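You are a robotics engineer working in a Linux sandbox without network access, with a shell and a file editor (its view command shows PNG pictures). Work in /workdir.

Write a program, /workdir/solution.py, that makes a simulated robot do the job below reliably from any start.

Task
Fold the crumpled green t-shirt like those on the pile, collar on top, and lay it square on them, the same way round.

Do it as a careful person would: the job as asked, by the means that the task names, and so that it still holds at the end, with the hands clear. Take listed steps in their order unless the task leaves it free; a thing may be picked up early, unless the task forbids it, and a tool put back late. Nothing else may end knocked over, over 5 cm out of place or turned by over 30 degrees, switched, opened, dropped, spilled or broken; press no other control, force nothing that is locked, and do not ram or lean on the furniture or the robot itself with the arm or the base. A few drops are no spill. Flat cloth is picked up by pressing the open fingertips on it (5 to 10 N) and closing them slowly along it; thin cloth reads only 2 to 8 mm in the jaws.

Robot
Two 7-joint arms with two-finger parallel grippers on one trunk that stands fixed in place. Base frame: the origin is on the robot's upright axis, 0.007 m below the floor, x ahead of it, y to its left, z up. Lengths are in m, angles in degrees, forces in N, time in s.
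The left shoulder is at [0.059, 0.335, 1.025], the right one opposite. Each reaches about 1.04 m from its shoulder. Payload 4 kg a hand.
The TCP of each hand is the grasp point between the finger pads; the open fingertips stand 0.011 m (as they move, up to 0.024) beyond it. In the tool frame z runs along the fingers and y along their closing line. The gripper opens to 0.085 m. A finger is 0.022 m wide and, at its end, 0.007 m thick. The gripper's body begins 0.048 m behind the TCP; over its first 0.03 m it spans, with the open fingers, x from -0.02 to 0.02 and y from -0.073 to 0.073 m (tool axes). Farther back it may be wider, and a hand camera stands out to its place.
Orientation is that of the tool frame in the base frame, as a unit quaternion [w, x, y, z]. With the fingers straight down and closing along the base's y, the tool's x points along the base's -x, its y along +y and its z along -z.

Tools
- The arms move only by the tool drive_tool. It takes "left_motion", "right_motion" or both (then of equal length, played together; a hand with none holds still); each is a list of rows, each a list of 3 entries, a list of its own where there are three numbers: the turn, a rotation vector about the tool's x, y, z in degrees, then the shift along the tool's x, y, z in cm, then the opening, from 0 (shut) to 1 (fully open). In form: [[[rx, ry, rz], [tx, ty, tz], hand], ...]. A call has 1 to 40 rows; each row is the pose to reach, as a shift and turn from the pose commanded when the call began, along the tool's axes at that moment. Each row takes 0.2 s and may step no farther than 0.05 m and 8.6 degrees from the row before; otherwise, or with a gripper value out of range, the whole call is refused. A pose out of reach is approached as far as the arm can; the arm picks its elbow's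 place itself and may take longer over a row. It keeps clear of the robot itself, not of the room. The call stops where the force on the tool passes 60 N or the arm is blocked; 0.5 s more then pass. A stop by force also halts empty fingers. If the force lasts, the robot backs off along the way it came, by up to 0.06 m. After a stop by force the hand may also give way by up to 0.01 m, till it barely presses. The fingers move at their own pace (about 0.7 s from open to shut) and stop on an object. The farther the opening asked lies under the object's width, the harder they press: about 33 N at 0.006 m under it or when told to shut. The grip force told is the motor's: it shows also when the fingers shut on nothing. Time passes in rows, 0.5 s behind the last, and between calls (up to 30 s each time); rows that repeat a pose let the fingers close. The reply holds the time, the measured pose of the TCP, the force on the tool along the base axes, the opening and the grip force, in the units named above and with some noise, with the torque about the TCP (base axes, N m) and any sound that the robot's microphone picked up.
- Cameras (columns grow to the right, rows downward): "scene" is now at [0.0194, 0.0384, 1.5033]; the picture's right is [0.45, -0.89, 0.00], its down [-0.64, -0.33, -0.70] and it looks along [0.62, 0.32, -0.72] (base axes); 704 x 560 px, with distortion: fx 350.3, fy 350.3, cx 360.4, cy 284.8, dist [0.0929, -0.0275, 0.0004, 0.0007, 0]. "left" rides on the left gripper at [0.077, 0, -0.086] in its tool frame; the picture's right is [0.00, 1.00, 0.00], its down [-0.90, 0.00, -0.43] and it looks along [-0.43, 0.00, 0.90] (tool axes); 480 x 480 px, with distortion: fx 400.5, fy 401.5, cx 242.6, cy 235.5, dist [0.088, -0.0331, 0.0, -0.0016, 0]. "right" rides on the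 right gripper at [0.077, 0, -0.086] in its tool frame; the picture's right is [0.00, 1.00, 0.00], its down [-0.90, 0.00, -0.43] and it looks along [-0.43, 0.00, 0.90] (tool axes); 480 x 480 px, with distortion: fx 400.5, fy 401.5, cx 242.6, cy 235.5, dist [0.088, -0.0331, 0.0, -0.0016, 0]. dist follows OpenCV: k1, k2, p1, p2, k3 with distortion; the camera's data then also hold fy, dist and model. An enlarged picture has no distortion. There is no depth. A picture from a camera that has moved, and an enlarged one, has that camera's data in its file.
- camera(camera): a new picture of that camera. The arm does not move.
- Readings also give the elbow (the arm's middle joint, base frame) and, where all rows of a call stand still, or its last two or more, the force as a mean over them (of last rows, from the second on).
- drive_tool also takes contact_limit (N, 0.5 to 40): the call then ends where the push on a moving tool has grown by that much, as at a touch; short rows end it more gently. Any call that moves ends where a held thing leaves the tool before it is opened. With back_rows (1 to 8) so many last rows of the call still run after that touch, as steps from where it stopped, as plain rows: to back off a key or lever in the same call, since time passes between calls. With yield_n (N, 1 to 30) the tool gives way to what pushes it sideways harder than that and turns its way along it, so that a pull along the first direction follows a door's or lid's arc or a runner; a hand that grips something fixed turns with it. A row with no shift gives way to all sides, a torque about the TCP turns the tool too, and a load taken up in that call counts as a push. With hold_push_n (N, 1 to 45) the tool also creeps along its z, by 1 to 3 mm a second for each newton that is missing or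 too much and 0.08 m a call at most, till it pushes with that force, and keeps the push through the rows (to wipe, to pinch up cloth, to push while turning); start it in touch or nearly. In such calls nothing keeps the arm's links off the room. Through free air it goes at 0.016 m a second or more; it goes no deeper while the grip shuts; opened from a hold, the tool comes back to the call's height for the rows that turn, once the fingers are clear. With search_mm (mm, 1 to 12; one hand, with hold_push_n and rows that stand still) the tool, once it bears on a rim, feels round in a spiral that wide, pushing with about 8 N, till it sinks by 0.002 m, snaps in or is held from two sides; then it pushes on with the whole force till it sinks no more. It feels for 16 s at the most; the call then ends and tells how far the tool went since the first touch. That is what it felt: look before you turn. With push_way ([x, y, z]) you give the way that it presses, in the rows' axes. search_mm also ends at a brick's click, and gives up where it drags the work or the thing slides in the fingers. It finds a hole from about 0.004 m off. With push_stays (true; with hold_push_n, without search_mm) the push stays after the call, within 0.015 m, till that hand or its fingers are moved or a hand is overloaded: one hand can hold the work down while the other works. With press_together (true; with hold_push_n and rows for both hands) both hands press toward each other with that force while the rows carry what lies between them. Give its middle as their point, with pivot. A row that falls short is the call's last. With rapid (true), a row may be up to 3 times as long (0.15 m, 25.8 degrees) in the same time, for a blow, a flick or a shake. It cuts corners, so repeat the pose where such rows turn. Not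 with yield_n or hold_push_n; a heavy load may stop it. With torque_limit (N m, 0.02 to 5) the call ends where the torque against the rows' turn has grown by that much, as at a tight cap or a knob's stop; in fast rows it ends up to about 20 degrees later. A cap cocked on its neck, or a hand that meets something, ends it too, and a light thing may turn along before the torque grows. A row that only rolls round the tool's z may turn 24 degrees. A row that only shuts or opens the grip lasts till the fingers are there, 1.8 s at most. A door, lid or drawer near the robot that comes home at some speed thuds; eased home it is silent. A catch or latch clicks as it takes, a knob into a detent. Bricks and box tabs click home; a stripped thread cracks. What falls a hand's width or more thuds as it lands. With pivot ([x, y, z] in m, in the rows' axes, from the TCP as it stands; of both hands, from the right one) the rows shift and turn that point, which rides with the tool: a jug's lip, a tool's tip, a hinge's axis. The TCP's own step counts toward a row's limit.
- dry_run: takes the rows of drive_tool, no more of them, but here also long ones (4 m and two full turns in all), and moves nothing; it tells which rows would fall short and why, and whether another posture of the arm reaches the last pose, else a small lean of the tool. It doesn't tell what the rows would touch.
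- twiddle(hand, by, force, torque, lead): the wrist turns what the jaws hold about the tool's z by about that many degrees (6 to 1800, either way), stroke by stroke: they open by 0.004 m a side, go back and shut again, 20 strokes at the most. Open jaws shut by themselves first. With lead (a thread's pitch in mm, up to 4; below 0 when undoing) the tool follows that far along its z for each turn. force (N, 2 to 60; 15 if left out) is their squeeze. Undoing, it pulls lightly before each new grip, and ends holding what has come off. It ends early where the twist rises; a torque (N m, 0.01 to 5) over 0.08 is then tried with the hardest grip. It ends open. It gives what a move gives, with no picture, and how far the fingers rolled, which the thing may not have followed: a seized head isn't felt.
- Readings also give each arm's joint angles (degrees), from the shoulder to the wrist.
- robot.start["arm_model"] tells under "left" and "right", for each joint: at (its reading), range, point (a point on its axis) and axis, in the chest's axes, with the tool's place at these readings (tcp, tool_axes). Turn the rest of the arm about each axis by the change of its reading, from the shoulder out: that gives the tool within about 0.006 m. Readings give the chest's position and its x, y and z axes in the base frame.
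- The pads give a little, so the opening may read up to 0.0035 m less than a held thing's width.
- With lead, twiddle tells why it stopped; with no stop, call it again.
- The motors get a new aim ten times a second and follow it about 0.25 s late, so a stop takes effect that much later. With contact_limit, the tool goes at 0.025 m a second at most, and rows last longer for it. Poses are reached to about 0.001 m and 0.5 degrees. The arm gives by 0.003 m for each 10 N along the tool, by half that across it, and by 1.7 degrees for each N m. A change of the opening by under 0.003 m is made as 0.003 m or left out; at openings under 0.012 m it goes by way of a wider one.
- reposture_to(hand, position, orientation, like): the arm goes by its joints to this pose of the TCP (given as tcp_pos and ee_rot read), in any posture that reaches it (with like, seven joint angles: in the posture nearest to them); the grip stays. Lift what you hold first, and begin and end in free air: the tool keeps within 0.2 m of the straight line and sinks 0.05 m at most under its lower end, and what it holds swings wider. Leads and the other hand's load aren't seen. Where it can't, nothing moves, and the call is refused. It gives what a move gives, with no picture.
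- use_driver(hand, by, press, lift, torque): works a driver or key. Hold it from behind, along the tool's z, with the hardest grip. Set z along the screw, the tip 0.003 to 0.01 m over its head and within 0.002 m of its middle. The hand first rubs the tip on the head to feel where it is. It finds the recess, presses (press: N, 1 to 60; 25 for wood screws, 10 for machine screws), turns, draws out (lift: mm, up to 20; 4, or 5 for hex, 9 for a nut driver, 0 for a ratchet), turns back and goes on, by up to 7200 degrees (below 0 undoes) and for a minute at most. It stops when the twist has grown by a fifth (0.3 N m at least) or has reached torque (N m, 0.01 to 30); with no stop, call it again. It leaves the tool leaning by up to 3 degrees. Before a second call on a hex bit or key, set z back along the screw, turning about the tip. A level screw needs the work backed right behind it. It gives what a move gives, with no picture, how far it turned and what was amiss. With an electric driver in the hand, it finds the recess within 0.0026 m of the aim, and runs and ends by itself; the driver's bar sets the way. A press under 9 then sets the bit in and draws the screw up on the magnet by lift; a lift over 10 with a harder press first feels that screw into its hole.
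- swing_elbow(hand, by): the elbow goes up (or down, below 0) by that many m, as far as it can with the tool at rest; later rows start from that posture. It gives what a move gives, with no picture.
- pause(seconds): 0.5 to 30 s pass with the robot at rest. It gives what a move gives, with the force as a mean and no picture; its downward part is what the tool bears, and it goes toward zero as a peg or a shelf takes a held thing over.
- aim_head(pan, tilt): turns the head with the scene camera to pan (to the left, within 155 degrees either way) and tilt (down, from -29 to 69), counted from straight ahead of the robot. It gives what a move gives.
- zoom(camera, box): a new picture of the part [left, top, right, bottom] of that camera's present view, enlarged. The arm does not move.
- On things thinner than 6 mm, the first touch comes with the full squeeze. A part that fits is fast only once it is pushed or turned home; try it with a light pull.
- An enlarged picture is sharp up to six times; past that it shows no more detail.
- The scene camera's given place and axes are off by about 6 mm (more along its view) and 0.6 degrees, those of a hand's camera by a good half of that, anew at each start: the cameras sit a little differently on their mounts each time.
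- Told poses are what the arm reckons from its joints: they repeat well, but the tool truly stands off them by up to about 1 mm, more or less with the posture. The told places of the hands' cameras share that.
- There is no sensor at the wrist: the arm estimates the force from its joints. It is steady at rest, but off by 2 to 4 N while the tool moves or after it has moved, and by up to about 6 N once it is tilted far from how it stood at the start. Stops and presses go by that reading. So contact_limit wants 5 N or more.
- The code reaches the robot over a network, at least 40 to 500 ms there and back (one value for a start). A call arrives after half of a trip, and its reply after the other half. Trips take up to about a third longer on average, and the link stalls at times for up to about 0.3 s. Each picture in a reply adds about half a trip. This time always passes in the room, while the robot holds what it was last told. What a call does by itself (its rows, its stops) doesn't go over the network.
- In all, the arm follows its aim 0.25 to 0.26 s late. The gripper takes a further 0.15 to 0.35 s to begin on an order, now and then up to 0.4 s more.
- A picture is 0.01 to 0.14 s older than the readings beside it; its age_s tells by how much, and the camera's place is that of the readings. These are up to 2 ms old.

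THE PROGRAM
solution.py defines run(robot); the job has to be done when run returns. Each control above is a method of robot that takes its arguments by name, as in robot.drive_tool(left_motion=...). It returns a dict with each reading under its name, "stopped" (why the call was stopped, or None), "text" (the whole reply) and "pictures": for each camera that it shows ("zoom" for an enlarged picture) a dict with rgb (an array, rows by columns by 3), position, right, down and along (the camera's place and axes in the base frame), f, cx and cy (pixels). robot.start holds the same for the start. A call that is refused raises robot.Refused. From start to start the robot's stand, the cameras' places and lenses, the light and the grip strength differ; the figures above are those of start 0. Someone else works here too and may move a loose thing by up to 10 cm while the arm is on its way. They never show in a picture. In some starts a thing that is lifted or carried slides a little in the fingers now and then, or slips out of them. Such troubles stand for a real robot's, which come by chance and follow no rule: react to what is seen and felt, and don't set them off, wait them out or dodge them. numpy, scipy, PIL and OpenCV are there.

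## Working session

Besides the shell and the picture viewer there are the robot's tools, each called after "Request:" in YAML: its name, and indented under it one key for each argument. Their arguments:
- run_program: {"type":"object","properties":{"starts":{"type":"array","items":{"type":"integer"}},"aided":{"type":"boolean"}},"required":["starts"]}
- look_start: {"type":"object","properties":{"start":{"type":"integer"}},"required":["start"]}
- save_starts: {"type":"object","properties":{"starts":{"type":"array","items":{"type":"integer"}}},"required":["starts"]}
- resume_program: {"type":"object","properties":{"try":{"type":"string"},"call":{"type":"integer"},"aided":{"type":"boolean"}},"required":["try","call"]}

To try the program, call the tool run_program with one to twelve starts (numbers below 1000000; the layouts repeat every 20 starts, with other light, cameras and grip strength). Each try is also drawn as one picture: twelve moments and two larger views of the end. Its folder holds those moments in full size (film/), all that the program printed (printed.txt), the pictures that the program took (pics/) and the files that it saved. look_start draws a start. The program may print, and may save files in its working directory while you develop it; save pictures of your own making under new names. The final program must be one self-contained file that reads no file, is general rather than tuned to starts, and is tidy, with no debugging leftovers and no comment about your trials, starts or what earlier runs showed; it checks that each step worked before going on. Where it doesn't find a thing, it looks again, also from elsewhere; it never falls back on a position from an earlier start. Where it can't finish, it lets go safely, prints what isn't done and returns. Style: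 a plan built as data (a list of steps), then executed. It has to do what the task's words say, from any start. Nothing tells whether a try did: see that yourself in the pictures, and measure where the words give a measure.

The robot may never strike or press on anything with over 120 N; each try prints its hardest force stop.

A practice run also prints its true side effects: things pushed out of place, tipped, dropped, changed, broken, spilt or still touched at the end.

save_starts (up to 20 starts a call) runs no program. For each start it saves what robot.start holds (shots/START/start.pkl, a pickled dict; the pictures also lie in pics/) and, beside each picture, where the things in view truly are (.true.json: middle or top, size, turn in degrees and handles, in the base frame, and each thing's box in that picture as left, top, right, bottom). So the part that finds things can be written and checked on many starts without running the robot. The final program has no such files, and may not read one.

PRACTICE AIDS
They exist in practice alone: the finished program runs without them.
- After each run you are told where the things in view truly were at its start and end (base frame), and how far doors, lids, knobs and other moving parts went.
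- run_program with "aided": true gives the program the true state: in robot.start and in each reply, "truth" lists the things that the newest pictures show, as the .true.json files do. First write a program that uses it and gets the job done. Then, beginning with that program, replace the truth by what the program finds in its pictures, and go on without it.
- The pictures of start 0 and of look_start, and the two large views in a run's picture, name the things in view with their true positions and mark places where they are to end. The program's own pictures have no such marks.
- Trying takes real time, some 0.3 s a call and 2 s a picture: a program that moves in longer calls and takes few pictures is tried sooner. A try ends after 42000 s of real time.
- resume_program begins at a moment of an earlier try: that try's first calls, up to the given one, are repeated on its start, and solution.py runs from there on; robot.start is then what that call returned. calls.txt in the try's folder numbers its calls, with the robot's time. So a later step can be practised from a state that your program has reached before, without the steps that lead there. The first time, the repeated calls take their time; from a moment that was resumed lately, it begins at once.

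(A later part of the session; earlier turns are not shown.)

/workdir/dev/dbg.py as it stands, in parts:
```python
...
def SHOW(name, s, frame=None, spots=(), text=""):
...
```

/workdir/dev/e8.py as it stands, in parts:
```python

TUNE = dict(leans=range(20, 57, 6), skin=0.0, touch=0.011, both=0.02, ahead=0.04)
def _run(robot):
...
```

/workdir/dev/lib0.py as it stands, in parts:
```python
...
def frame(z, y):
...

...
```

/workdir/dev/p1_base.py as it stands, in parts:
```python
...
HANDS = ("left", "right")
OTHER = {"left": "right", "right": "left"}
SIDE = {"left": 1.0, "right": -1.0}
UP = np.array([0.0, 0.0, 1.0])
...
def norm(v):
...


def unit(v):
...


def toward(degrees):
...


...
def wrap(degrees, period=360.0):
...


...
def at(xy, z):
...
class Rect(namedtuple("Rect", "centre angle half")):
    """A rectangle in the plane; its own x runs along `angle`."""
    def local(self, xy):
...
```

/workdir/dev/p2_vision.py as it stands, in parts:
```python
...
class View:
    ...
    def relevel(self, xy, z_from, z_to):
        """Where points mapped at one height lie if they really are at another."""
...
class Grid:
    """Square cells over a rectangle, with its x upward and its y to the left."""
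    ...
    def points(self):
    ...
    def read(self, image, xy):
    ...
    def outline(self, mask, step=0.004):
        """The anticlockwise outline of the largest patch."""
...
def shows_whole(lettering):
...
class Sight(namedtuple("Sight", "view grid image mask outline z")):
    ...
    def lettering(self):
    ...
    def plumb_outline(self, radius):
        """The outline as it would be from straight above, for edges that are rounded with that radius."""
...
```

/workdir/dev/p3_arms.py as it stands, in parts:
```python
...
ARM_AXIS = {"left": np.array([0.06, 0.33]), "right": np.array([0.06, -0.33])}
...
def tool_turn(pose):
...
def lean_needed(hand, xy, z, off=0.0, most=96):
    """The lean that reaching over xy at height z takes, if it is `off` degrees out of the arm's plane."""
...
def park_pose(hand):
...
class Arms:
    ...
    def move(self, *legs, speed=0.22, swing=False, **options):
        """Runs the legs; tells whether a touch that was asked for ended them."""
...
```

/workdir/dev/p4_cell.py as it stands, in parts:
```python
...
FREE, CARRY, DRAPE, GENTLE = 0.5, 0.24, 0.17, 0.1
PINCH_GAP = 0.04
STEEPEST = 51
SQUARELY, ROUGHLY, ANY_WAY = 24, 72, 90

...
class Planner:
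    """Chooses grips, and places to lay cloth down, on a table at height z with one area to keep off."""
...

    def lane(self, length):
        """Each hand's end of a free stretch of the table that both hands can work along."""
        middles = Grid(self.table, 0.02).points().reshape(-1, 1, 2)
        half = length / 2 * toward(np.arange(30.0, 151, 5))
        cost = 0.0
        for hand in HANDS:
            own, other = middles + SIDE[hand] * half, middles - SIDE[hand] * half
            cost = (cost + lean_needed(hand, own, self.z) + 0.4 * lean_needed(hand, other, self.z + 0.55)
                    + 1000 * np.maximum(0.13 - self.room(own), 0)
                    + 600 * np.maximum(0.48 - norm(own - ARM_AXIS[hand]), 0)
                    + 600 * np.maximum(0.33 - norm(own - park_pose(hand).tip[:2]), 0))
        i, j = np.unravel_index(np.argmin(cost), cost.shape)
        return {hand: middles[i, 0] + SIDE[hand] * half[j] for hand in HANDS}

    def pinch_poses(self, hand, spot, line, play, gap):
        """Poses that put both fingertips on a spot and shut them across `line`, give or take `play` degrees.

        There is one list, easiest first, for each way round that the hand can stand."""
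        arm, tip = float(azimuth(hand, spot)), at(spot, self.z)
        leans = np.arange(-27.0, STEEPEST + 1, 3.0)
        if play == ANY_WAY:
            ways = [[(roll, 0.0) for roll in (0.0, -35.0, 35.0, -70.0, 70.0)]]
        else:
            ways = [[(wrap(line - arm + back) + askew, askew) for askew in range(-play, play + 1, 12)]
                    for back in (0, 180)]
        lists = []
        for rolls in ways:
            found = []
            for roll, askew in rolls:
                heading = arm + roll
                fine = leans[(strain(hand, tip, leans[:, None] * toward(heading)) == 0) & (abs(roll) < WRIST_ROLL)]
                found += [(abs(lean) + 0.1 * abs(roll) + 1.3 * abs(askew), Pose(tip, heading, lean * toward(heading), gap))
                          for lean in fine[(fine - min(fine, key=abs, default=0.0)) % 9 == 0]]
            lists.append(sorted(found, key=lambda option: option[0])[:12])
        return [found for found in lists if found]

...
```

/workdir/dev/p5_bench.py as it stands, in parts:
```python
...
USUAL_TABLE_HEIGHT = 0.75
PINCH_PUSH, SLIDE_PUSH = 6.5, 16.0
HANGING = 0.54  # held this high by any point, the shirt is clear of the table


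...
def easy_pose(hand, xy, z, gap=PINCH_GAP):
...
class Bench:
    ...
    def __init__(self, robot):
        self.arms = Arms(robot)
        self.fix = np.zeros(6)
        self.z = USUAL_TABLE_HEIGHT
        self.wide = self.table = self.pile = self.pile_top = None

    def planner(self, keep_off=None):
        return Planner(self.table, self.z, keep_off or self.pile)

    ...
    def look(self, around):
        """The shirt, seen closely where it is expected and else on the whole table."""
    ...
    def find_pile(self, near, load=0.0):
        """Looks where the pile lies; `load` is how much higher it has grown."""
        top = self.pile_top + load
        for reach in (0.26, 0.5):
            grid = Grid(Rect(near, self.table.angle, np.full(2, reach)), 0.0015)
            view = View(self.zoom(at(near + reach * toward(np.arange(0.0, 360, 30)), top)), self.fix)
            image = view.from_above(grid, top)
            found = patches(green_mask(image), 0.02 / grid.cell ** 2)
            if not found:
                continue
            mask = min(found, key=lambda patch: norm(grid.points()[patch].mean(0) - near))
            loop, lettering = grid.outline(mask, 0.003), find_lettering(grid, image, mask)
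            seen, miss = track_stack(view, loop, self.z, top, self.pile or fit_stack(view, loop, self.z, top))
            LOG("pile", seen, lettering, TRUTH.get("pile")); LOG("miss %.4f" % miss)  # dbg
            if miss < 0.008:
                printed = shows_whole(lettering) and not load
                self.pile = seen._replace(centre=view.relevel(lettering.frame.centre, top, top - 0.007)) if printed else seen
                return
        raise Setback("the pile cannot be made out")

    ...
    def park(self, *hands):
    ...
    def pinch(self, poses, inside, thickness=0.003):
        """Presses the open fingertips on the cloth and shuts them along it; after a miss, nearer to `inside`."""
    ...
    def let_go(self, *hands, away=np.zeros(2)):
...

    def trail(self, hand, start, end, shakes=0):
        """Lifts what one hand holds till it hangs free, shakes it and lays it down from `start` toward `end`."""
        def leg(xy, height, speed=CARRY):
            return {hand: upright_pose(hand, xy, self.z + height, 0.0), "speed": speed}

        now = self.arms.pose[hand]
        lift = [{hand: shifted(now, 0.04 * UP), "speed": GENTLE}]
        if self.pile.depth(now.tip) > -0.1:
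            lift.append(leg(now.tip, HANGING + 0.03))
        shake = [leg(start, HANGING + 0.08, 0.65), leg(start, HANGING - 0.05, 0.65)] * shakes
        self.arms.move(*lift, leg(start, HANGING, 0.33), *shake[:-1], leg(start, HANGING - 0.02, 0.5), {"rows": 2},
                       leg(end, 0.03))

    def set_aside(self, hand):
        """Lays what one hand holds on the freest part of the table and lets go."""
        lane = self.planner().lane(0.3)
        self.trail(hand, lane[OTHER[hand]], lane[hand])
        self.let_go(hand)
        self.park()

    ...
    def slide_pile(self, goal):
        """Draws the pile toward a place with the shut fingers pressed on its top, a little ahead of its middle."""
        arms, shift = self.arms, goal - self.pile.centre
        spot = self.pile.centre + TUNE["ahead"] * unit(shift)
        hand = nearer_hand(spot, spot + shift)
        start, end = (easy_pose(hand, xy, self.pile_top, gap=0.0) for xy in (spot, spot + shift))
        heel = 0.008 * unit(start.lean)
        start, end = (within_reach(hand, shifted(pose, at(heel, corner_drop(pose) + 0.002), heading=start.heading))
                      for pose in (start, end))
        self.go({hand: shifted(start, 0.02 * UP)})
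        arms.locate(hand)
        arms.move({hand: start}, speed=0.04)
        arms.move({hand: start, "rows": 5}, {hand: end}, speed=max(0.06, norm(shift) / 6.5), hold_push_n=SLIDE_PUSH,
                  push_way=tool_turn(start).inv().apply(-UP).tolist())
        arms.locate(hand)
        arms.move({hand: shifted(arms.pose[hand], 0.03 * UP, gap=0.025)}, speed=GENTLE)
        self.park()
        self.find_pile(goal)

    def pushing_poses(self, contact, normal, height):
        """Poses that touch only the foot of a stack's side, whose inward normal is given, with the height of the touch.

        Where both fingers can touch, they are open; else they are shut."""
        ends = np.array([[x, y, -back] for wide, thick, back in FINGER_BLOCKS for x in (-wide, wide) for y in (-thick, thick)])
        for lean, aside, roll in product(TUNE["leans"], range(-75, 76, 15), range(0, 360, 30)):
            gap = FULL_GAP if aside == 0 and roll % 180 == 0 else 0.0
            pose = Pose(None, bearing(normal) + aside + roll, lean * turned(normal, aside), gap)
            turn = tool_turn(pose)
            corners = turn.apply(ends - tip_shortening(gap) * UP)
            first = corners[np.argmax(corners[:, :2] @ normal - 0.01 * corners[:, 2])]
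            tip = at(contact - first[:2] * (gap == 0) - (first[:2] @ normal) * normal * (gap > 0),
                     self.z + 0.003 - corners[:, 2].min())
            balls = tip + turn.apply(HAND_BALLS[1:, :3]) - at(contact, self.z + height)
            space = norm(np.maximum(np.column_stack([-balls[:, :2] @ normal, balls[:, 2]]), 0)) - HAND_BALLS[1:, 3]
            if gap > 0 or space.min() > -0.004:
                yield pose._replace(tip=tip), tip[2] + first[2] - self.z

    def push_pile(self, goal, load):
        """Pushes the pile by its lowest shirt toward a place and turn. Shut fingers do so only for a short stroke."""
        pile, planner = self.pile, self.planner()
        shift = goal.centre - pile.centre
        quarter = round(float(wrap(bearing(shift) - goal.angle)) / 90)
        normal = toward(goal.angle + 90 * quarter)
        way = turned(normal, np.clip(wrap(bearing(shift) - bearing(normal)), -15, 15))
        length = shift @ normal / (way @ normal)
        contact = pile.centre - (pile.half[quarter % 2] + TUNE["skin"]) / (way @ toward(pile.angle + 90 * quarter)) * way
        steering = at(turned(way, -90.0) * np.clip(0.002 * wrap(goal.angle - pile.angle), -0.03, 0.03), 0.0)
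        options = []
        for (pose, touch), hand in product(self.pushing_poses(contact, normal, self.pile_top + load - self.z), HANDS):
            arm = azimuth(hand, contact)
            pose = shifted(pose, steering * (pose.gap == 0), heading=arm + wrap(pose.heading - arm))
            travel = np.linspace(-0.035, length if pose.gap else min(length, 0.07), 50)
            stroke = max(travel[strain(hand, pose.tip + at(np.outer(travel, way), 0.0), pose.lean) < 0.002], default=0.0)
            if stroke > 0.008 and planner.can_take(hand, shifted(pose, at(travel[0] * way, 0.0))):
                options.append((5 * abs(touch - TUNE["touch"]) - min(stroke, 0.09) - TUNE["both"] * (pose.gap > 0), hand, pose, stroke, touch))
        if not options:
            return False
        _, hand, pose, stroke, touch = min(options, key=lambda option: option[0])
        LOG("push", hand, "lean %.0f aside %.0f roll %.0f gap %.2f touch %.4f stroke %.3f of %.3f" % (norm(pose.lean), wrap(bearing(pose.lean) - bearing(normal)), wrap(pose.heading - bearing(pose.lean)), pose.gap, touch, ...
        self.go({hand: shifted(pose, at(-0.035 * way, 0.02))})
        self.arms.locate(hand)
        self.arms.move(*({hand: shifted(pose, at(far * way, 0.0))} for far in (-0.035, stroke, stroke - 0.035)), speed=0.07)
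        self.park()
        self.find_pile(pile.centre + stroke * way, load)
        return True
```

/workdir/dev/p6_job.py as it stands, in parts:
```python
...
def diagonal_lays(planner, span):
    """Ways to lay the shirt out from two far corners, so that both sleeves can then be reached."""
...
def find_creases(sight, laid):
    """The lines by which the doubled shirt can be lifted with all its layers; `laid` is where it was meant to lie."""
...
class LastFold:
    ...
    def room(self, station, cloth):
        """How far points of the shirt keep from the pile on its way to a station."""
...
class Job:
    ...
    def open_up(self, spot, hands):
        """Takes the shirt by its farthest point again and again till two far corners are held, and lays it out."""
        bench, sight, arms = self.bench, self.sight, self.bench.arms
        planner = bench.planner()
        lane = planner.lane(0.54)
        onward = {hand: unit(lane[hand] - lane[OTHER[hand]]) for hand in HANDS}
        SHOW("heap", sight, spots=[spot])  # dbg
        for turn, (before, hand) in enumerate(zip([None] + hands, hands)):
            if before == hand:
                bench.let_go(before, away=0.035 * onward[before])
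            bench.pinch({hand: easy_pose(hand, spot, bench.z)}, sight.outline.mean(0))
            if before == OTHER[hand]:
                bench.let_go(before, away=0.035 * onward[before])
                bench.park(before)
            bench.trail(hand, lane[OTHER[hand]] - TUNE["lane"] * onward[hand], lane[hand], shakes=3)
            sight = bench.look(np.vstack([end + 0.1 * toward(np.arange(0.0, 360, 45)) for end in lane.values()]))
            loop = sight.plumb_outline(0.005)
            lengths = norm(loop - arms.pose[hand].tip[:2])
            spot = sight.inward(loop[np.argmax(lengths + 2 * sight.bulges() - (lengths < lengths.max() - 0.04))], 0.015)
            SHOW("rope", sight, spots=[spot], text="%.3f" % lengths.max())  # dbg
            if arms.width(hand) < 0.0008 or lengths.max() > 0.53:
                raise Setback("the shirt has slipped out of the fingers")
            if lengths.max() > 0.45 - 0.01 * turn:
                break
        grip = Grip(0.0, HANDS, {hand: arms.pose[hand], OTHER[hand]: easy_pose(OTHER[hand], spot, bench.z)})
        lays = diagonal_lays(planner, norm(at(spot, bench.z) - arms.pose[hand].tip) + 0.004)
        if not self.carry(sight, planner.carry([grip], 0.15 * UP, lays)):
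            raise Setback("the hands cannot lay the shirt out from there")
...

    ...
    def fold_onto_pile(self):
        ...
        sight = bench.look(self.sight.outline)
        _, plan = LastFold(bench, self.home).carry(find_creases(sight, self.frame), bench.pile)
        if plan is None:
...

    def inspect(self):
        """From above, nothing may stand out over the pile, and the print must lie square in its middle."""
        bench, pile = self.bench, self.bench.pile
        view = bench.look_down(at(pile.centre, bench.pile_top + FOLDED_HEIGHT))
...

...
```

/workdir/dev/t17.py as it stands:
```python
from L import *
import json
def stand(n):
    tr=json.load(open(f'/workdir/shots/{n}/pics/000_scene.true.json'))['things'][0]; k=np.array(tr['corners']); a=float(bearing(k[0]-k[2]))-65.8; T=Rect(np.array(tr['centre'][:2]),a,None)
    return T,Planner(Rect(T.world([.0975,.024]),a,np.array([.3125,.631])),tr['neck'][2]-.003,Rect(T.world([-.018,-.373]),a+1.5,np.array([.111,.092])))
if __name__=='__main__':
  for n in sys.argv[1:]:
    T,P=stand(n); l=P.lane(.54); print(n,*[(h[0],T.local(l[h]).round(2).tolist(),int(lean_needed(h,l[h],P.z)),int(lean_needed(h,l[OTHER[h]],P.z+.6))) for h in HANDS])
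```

```bash
cd /workdir/dev; python - <<'E'
s=open('p4_cell.py').read()
old=s[s.index('    def lane('):s.index('    def pinch_poses')]
new='''    def lane(self, hand):
        """Start and end of a free stretch along which a hand can trail the shirt, so that both hands reach its foot."""
        ends, other = Grid(self.table, 0.02).points().reshape(-1, 1, 1, 2), OTHER[hand]
        back, lengths = -SIDE[hand] * toward(np.arange(30.0, 151, 5))[:, None], np.array([0.58, 0.53, 0.48])
        starts, feet = ends + lengths[:, None] * back, ends + 0.45 * back
        cost = (500 * (lengths[0] - lengths) + lean_needed(hand, ends, self.z) + lean_needed(other, feet, self.z)
                + 0.4 * lean_needed(hand, starts, self.z + HANGING + 0.08, most=90)
                + 0.2 * lean_needed(hand, feet, self.z, most=STEEPEST)
                + 3000 * (np.maximum(0.1 - self.room(ends), 0) + np.maximum(0.15 - self.room(feet), 0))
                + 600 * (np.maximum(0.48 - norm(ends - ARM_AXIS[hand]), 0) + np.maximum(0.44 - norm(feet - ARM_AXIS[other]), 0)
                         + np.maximum(0.33 - norm(feet - park_pose(other).tip[:2]), 0)))
        best = np.unravel_index(np.argmin(cost), cost.shape)
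        return starts[best], ends[best[0], 0, 0]

'''
s=s.replace(old,new).replace('PINCH_GAP = 0.04\n','PINCH_GAP = 0.04\nHANGING = 0.54  # held this high by any point, the shirt is clear of the table\n')
open('p4_cell.py','w').write(s)

s=open('p5_bench.py').read()
s=s.replace('HANGING = 0.54  # held this high by any point, the shirt is clear of the table\n','')
s=s.replace('''    def trail(self, hand, start, end, shakes=0):
        """Lifts what one hand holds till it hangs free, shakes it and lays it down from `start` toward `end`."""''','''    def trail(self, hand, shakes=0):
        """Lifts what one hand holds till it hangs free, shakes it and lays it down along a lane, which it returns."""''')
s=s.replace('''        now = self.arms.pose[hand]
        lift =''','''        now, (start, end) = self.arms.pose[hand], self.planner().lane(hand)
        lift =''')
s=s.replace('''                       leg(end, 0.03))
''','''                       leg(end, 0.03))
        return start, end
''')
s=s.replace('''        lane = self.planner().lane(0.3)
        self.trail(hand, lane[OTHER[hand]], lane[hand])
''','''        self.trail(hand)
''')
s=s.replace('''        self.wide = self.table = self.pile = self.pile_top = None
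''','''        self.wide = self.table = self.pile = self.top_shirt = self.pile_top = None
''')
s=s.replace('''    def planner(self, keep_off=None):
        return Planner(self.table, self.z, keep_off or self.pile)''','''    def planner(self):
        return Planner(self.table, self.z, self.pile)''')
s=s.replace('''                printed = shows_whole(lettering) and not load
                self.pile = seen._replace(centre=view.relevel(lettering.frame.centre, top, top - 0.007)) if printed else seen
''','''                self.pile = self.top_shirt = seen
                if shows_whole(lettering) and not load:
                    self.top_shirt = Rect(view.relevel(lettering.frame.centre, top, top - 0.008),
                                          seen.angle + wrap(lettering.frame.angle - seen.angle, 180.0) / 2, seen.half)
''')
s=s.replace('TUNE["ahead"]','0.048').replace('TUNE["leans"]','range(20, 57, 6)').replace(' + TUNE["skin"]',' - 0.004').replace('TUNE["touch"]','0.011').replace('TUNE["both"]','0.01')
s=s.replace('''        arms.move({hand: start, "rows": 5}, {hand: end}, speed=max(0.06, norm(shift) / 6.5), hold_push_n=SLIDE_PUSH,
                  push_way=tool_turn(start).inv().apply(-UP).tolist())
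''','''        down = tool_turn(start).inv().apply(-UP).tolist()
        arms.move({hand: start, "rows": 6}, hold_push_n=PINCH_PUSH, push_way=down)
        arms.move({hand: start, "rows": 5}, {hand: end}, speed=max(0.05, norm(shift) / 6.5), hold_push_n=SLIDE_PUSH, push_way=down)
''').replace('6.5, 16.0','6.5, 15.0')
s=s.replace('''                options.append((5 * abs(touch - 0.011) - min(stroke, 0.09) - 0.01 * (pose.gap > 0), hand, pose, stroke, touch))''','''                gain = min(stroke, 0.09) + 0.01 * (pose.gap > 0) - 5 * abs(touch - 0.011) - 2e-5 * abs(pose.heading - arm)
                options.append((gain, hand, pose, stroke))''')
s=s.replace('''_, hand, pose, stroke, touch = min(options''','''_, hand, pose, stroke = max(options''').replace('pose.gap, touch, stroke, length))  # dbg','pose.gap, _, stroke, length))  # dbg')
open('p5_bench.py','w').write(s)

s=open('p6_job.py').read()
old=s[s.index('        planner = bench.planner()\n        lane = planner.lane(0.54)'):s.index('            loop = sight.plumb_outline(0.005)')]
new='''        SHOW("heap", sight, spots=[spot])  # dbg
        for turn, (before, hand) in enumerate(zip([None] + hands, hands)):
            away = before and 0.035 * unit(arms.pose[before].tip[:2] - spot)
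            if before == hand:
                bench.let_go(before, away=away)
            bench.pinch({hand: easy_pose(hand, spot, bench.z)}, sight.outline.mean(0))
            if before == OTHER[hand]:
                bench.let_go(before, away=away)
                bench.park(before)
            lane = bench.trail(hand, shakes=3)
            sight = bench.look(np.vstack([end + 0.1 * toward(np.arange(0.0, 360, 45)) for end in lane]))
'''
s=s.replace(old,new)
s=s.replace('''        lays = diagonal_lays(planner, norm(at(spot''','''        planner = bench.planner()
        lays = diagonal_lays(planner, norm(at(spot''')
s=s.replace('find_creases(sight, self.frame), bench.pile)','find_creases(sight, self.frame), bench.top_shirt)').replace('bench, pile = self.bench, self.bench.pile','bench, pile = self.bench, self.bench.top_shirt')
open('p6_job.py','w').write(s)
E
cat > t18.py <<'E'
from t17 import *
for n in sys.argv[1:]:
    T,P=stand(n); o=[]
    for h in HANDS:
        a,b=P.lane(h); o.append((h[0],T.local(a).round(2).tolist(),T.local(b).round(2).tolist(),round(float(norm(a-b)),2),int(lean_needed(h,b,P.z)),int(lean_needed(h,a,P.z+.62))))
    print(n,*o)
E
python t18.py 0 3 12 1 7 14 15 16 19 27; cd ../runs; for d in 013*; do echo -n "${d#*start}: "; awk '/^STEP fold its/{p=1} p&&/hold_push/{getline a; getline b; match(a,/w [0-9.]+/); x=substr(a,RSTART+2,6); match(b,/w [0-9.]+/); printf "%s/%s ", x, substr(b,RSTART+2,6); p=0}' $d/log.txt; done
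```

```text
0 ('l', [-0.16, 0.08], [0.27, 0.48], 0.58, 0, 30) ('r', [-0.01, 0.39], [-0.09, -0.18], 0.58, 24, 90)
3 ('l', [-0.15, -0.0], [0.23, 0.44], 0.58, 0, 33) ('r', [-0.03, 0.39], [-0.09, -0.19], 0.58, 27, 90)
12 ('l', [-0.16, 0.07], [0.29, 0.43], 0.58, 0, 27) ('r', [-0.05, 0.39], [-0.11, -0.18], 0.58, 27, 90)
1 ('l', [-0.05, -0.02], [0.03, 0.56], 0.58, 0, 75) ('r', [-0.1, 0.45], [0.07, -0.1], 0.58, 0, 51)
7 ('l', [-0.15, 0.09], [0.23, 0.54], 0.58, 0, 39) ('r', [-0.04, 0.49], [-0.09, -0.08], 0.58, 18, 81)
14 ('l', [-0.08, -0.02], [0.03, 0.56], 0.58, 0, 51) ('r', [-0.1, 0.4], [0.05, -0.17], 0.58, 0, 72)
15 ('l', [-0.06, -0.12], [-0.07, 0.45], 0.58, 0, 69) ('r', [-0.1, 0.38], [0.11, -0.17], 0.58, 42, 90)
16 ('l', [-0.15, 0.03], [0.23, 0.48], 0.58, 0, 36) ('r', [-0.04, 0.41], [-0.09, -0.17], 0.58, 21, 90)
19 ('l', [-0.08, -0.18], [0.01, 0.39], 0.58, 0, 63) ('r', [-0.08, 0.4], [0.03, -0.17], 0.58, 12, 90)
27 ('l', [-0.15, -0.21], [0.23, 0.24], 0.58, 0, 39) ('r', [0.0, 0.01], [-0.15, -0.55], 0.58, 18, 81)
0: 0.0036/0.0036 1: 0.0043/0.0036 10: 0.0038/0.0038 12: 13: 0.0036/0.0036 14: 0.0035/0.0045 15: 0.0028/0.0021 19: 0.0032/0.0040 2: 0.0029/0.0036 3: 0.0035/0.0035 5: 0.0028/0.0028 0.0039/0.0045 7: 0.0032/0.0032 
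```

```bash
cd /workdir/dev; ls; wc -l p*.py; cat p1_base.py p3_arms.py
```

```text
D.py
L.py
b.sh
dbg.py
e1.py
e2.py
e3.py
e4.py
e5.py
e6.py
e7.py
e8.py
fake.py
ft.sh
key.sh
lay.py
lib0.py
mont.py
old
old_p4_008.txt
p1_base.py
p2_vision.py
p2b_shirt.py
p3_arms.py
p4_cell.py
p5_bench.py
p6_job.py
pe.py
pl.py
t1.py
t10.py
t11.py
t12.py
t13.py
t14.py
t15.py
t16.py
t17.py
t18.py
t2.py
t3.py
t4.py
t5.py
t6.py
t7.py
t8.py
t9.py
u.py
v1.py
  112 p1_base.py
  254 p2_vision.py
   90 p2b_shirt.py
  241 p3_arms.py
  192 p4_cell.py
  359 p5_bench.py
  476 p6_job.py
   15 pe.py
   14 pl.py
 1753 total
"""Spread a crumpled t-shirt, fold it to the size of the pile beside it and lay it on that pile."""

from collections import namedtuple
from contextlib import suppress
from functools import cached_property, lru_cache
from itertools import product

import cv2
import numpy as np
from scipy import ndimage, optimize
from scipy.spatial import cKDTree
from scipy.spatial.transform import Rotation

HANDS = ("left", "right")
OTHER = {"left": "right", "right": "left"}
SIDE = {"left": 1.0, "right": -1.0}
UP = np.array([0.0, 0.0, 1.0])


class Setback(Exception):
    """A step did not work; the job can be taken up again from what is then seen."""


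class GiveUp(Exception):
    """The job cannot be finished."""


# ---------------------------------------------------------------- plane geometry

def norm(v):
    return np.linalg.norm(v, axis=-1)


def unit(v):
    v = np.asarray(v, float)
    return v / np.maximum(norm(v), 1e-9)[..., None]


def toward(degrees):
    a = np.radians(degrees)
    return np.stack([np.cos(a), np.sin(a)], -1)


def bearing(v):
    v = np.asarray(v, float)
    return np.degrees(np.arctan2(v[..., 1], v[..., 0]))


def wrap(degrees, period=360.0):
    return (degrees + period / 2) % period - period / 2


def turned(v, degrees):
    v, d = np.asarray(v, float), toward(degrees)
    return np.stack([v[..., 0] * d[..., 0] - v[..., 1] * d[..., 1],
                     v[..., 0] * d[..., 1] + v[..., 1] * d[..., 0]], -1)


def at(xy, z):
    xy = np.asarray(xy, float)[..., :2]
    return np.concatenate([xy, np.broadcast_to(z, xy.shape[:-1])[..., None]], -1)


def resample(loop, step):
    """Evenly spaced points along a closed polygon."""
    closed = np.vstack([loop, loop[:1]])
    run = np.r_[0, np.cumsum(norm(np.diff(closed, axis=0)))]
    marks = np.linspace(0, run[-1], max(8, int(run[-1] / step)), endpoint=False)
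    return np.column_stack([np.interp(marks, run, closed[:, k]) for k in (0, 1)])


def signed_area(loop):
    ahead = np.roll(loop, -1, 0)
    return 0.5 * float(np.sum(loop[:, 0] * ahead[:, 1] - loop[:, 1] * ahead[:, 0]))


def normals(loop, reach=1):
    """Outward normals of an anticlockwise loop."""
    return turned(unit(np.roll(loop, -reach, 0) - np.roll(loop, reach, 0)), -90.0)


class Rect(namedtuple("Rect", "centre angle half")):
    """A rectangle in the plane; its own x runs along `angle`."""

    def local(self, xy):
        return turned(np.asarray(xy)[..., :2] - self.centre, -self.angle)

    def world(self, xy):
        return self.centre + turned(xy, self.angle)

    def each(self, points):
        """`world` for a whole array of frames, with the points along the last axis but one."""
        return self.centre[..., None, :] + turned(np.asarray(points)[..., :2], np.asarray(self.angle)[..., None])

    def depth(self, xy):
        """How far points lie inside (negative outside)."""
        over = np.abs(self.local(xy)) - self.half
        return -(norm(np.maximum(over, 0)) + np.minimum(over.max(-1), 0))

    def corners(self):
        return self.world(np.array([[1, 1], [-1, 1], [-1, -1], [1, -1]]) * self.half)


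def hull(points):
    return np.float64(cv2.approxPolyDP(cv2.convexHull(np.float32(points)), 0.005, True)[:, 0])


def bounding_rect(points):
    centre, size, angle = cv2.minAreaRect(np.float32(points))
    return Rect(np.array(centre), float(angle), np.array(size) / 2)


# ---------------------------------------------------------------- arms

ARM_AXIS = {"left": np.array([0.06, 0.33]), "right": np.array([0.06, -0.33])}
SHOULDER_Z = 1.025
UPPER_ARM, FOREARM, WRIST_TO_TIP = 0.4208, 0.3143, 0.3335
TIP_BEYOND_TCP = 0.024
CAMERA_FROM_TIP = np.array([0.077, 0.0, -0.11])
FULL_GAP = 0.085
WRIST_NEAR, WRIST_FAR, WRIST_BEND, WRIST_ROLL = 0.29, 0.718, 108.0, 140.0
OUT_OF_REACH = 500.0

# tip: the end of the shut fingers. heading: where the camera's side points. lean: the way and
# the angle by which the fingers point off the vertical. gap: the opening in m.
Pose = namedtuple("Pose", "tip heading lean gap")


def finger_axis(lean):
    angle = np.radians(norm(lean))
    return at(unit(lean) * np.sin(angle)[..., None], -np.cos(angle))


def tool_turn(pose):
    return (Rotation.from_rotvec([pose.lean[1], -pose.lean[0], 0.0], degrees=True)
            * Rotation.from_euler("xz", [180.0, pose.heading], degrees=True))


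def pose_of(tip, turn, gap):
    axis = turn.apply(UP)
    lean = unit(axis[:2]) * np.degrees(np.arccos(np.clip(-axis[2], -1, 1)))
    upright = Rotation.from_rotvec([lean[1], -lean[0], 0.0], degrees=True).inv() * turn
    return Pose(tip, float(bearing(upright.apply([1.0, 0, 0]))), lean, gap)


def azimuth(hand, xy):
    """The direction of the arm's plane when its hand is over xy."""
    return bearing(np.asarray(xy)[..., :2] - ARM_AXIS[hand])


def arm_shape(hand, tip, lean):
    """Elbow and wrist with the elbow up, the wrist's distance from the shoulder and its bend."""
    axis = finger_axis(lean)
    wrist = tip - WRIST_TO_TIP * axis
    shoulder = at(ARM_AXIS[hand], SHOULDER_Z)
    out = wrist - shoulder
    span = norm(out)
    rise = np.arccos(np.clip((UPPER_ARM ** 2 + span ** 2 - FOREARM ** 2) / (2 * UPPER_ARM * span), -1, 1))
    slope = np.arctan2(out[..., 2], norm(out[..., :2])) + rise
    elbow = shoulder + UPPER_ARM * at(unit(out[..., :2]) * np.cos(slope)[..., None], np.sin(slope))
    bend = np.degrees(np.arccos(np.clip(np.sum(unit(wrist - elbow) * axis, -1), -1, 1)))
    return elbow, wrist, span, bend


def strain(hand, tip, lean):
    """By how many m a pose lies outside what the arm does with ease."""
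    _, _, span, bend = arm_shape(hand, tip, lean)
    return (np.maximum(span - WRIST_FAR, 0) + np.maximum(WRIST_NEAR - span, 0)
            + 0.004 * np.maximum(bend - WRIST_BEND, 0))


def within_reach(hand, pose):
    """The pose with the least added lean that lets the arm reach it."""
    if strain(hand, pose.tip, pose.lean) == 0:
        return pose
    extra = np.arange(-60.0, 105.0, 0.5)
    leans = pose.lean + extra[:, None] * toward(azimuth(hand, pose.tip))
    return pose._replace(lean=leans[np.argmin(strain(hand, pose.tip, leans) + 3e-4 * np.abs(extra))])


@lru_cache(maxsize=None)
def least_leans(z, most):
    """By distance in cm and by the lean's angle to the arm's plane in 5 degree steps: the least lean that reaches."""
    radii, leans = np.arange(0.0, 1.2, 0.01)[:, None], np.arange(0.0, most + 1, 3.0)
    tips = at(ARM_AXIS["left"] + radii[..., None, None] * toward(0.0), z)
    fine = strain("left", tips, leans[:, None] * toward(np.arange(0.0, 91, 5))[:, None]) == 0
    return np.where(fine.any(-1) & (radii > 0.3), leans[fine.argmax(-1)], OUT_OF_REACH)


def lean_needed(hand, xy, z, off=0.0, most=96):
    """The lean that reaching over xy at height z takes, if it is `off` degrees out of the arm's plane."""
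    radius = np.minimum(np.int32(norm(np.asarray(xy)[..., :2] - ARM_AXIS[hand]) * 100 + 1), 119)
    return least_leans(round(float(z), 2), most)[radius, np.int32(off / 5 + 0.5)]


# Balls (x, y, z from the tip in the tool's axes, and radius) that cover gripper, cameras and wrist.
HAND_BALLS = np.array([[0, 0, -0.015, 0.02], [0, 0, -0.05, 0.03], [0, 0.025, -0.09, 0.035],
                       [0, -0.025, -0.09, 0.035], [0, 0, -0.14, 0.045], [0.077, 0, -0.115, 0.025],
                       [-0.05, 0, -0.13, 0.03], [0.055, 0.02, -0.185, 0.035], [0.055, -0.02, -0.185, 0.035],
                       [0, 0, -0.2, 0.042], [0, 0, -0.26, 0.045], [0, 0, -0.33, 0.06]])
BODY_RADII = np.r_[HAND_BALLS[:, 3], np.full(12, 0.065)]


def body_balls(hand, pose):
    """The middles of the balls that cover hand and arm."""
    elbow, wrist, _, _ = arm_shape(hand, pose.tip, pose.lean)
    links = np.vstack([np.linspace(at(ARM_AXIS[hand], SHOULDER_Z), elbow, 6), np.linspace(elbow, wrist, 6)])
    return np.vstack([pose.tip + tool_turn(pose).apply(HAND_BALLS[:, :3]), links])


def clearance(poses):
    """The free space between the two arms."""
    a, b = (body_balls(hand, poses[hand]) for hand in HANDS)
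    return float(np.min(norm(a[:, None] - b) - BODY_RADII[:, None] - BODY_RADII))


def outward(xy):
    """The direction halfway between those of the two arms."""
    return (azimuth("left", xy) + azimuth("right", xy)) / 2


def kept_apart(poses):
    """Both poses in reach, with the wrists leaned away from each other as far as the arms need."""
    poses = {hand: within_reach(hand, pose) for hand, pose in poses.items()}
    for _ in range(7):
        if not -0.08 < clearance(poses) < 0.028:
            break
        poses = max(({**poses, hand: within_reach(hand, pose._replace(lean=pose.lean + step))}
                     for hand, pose in poses.items()
                     for step in 8 * toward(bearing(poses[OTHER[hand]].tip - pose.tip) + np.array([-60, 0, 60]))),
                    key=clearance)
    return poses


def between(hand, start, end, share, swing):
    """A pose on the way from one to another: straight, or swung round the arm's upright axis."""
    tip = start.tip + share * (end.tip - start.tip)
    if swing:
        a, b = start.tip[:2] - ARM_AXIS[hand], end.tip[:2] - ARM_AXIS[hand]
        angle, radius = bearing(a) + share * (bearing(b) - bearing(a)), norm(a) + share * (norm(b) - norm(a))
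        tip = at(ARM_AXIS[hand] + radius * toward(angle), tip[2])
    first, last = (azimuth(hand, p.tip) + wrap(p.heading - azimuth(hand, p.tip)) for p in (start, end))
    lean = sum(weight * turned(p.lean, azimuth(hand, tip) - azimuth(hand, p.tip))
               for weight, p in ((1 - share, start), (share, end)))
    return Pose(tip, first + share * (last - first), lean, end.gap)


def shifted(pose, by, **changes):
    return pose._replace(tip=pose.tip + by, **changes)


def park_pose(hand):
    tip = at(ARM_AXIS[hand] + 0.4 * toward(62.0 * SIDE[hand]), 1.03)
    return Pose(tip, float(azimuth(hand, tip)), np.zeros(2), 0.05)


class Arms:
    """Moves the hands through poses given in the base frame."""

    def __init__(self, robot):
        self.robot = robot
        self.state = robot.start
        self.pose = {hand: self.measured(hand, FULL_GAP) for hand in HANDS}

    def call(self, control, **arguments):
        reply = getattr(self.robot, control)(**arguments)
        if "left_tcp_pos" in reply:
            self.state = reply
        return reply

    def measured(self, hand, gap):
        w, x, y, z = self.state[hand + "_ee_rot"]
        turn = Rotation.from_quat([x, y, z, w])
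        return pose_of(self.state[hand + "_tcp_pos"] + TIP_BEYOND_TCP * turn.apply(UP), turn, gap)

    def locate(self, *hands):
        """Takes the measured place of the fingertips as the one that later moves start from."""
        for hand in hands:
            self.pose[hand] = self.pose[hand]._replace(tip=self.measured(hand, 0.0).tip)

    def width(self, hand):
        return self.state[hand + "_width"]

    def force(self, hand):
        return np.array(self.state[hand + "_wrist_force"], float)

    def rows(self, legs, speed, swing):
        """Poses 0.2 s apart along legs, each leg a dict of the poses that it ends in."""
        hands = [hand for hand in HANDS if any(hand in leg for leg in legs)]
        now, rows = {hand: self.pose[hand] for hand in hands}, []
        for leg in legs:
            goal = {hand: leg.get(hand, now[hand]) for hand in hands}
            pace = leg.get("speed", speed)

            def on_way(share):
                return {hand: within_reach(hand, between(hand, now[hand], goal[hand], share, swing))
                        for hand in hands}

            shares = np.linspace(0, 1, 13)
            marks = [on_way(share) for share in shares]
            effort = np.zeros(len(shares) - 1) + 1e-6
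            for hand in hands:
                turns = Rotation.concatenate([tool_turn(mark[hand]) for mark in marks])
                angles = np.degrees((turns[:-1].inv() * turns[1:]).magnitude())
                steps = norm(np.diff([mark[hand].tip for mark in marks], axis=0))
                effort = np.maximum.reduce([effort, steps / (0.2 * pace), angles / max(6.5, 28 * pace)])
            run = np.r_[0, np.cumsum(effort)]
            count = max(int(np.ceil(run[-1])), leg.get("rows", 1))
            rows += [on_way(share) for share in np.interp(np.linspace(0, run[-1], count + 1)[1:], run, shares)]
            now = goal
        return rows

    def least_clearance(self, rows):
        return min(clearance({**self.pose, **row}) for row in rows[::-2])

    def move(self, *legs, speed=0.22, swing=False, **options):
        """Runs the legs; tells whether a touch that was asked for ended them."""
        rows = self.rows(legs, speed, swing)
        if self.least_clearance(rows) < min(0.005, clearance(self.pose) - 0.005):
            raise Setback("the arms would be in each other's way")
        for first in range(0, len(rows), 40):
            part, motions, rapid = rows[first:first + 40], {}, False
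            for hand in part[0]:
                poses = [self.pose[hand]] + [row[hand] for row in part]
                turns = Rotation.concatenate([tool_turn(pose) for pose in poses])
                places = [pose.tip for pose in poses] - TIP_BEYOND_TCP * turns.apply(UP)
                tcp, turn = places[0], turns[0]
                rapid |= bool(norm(np.diff(places, axis=0)).max() > 0.0495
                              or np.degrees((turns[:-1].inv() * turns[1:]).magnitude()).max() > 8.4)
                motions[hand + "_motion"] = [
                    [spin.tolist(), shift.tolist(), min(float(row[hand].gap / FULL_GAP), 1.0)] for spin, shift, row in
                    zip((turn.inv() * turns[1:]).as_rotvec(degrees=True), 100 * turn.inv().apply(places[1:] - tcp), part)]
            stopped = self.call("drive_tool", **motions, **options, **({"rapid": True} if rapid else {}))["stopped"]
            for hand, pose in part[-1].items():
                reached = self.measured(hand, pose.gap)
                astray = np.degrees((tool_turn(pose).inv() * tool_turn(reached)).magnitude())
                short = (norm(reached.tip - pose.tip) > 0.012 or astray > 4) and norm(self.force(hand)) < 8
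                self.pose[hand] = reached if stopped or short else pose
            if stopped and "contact_limit" not in options:
                raise Setback("a move was stopped: " + stopped)
            if stopped:
                return True
        return False

    def straighten(self, hand):
        """Parks an arm with the elbow up and the wrist in the middle of its range."""
        pose = park_pose(hand)
        x, y, z, w = (float(v) for v in tool_turn(pose).as_quat())
        self.call("reposture_to", hand=hand, position=(pose.tip + TIP_BEYOND_TCP * UP).tolist(),
                  orientation=[w, x, y, z], like=[-SIDE[hand] * pose.heading, 13, 0, 90, 0, 77, 0])
        self.pose[hand] = self.measured(hand, self.pose[hand].gap)
```

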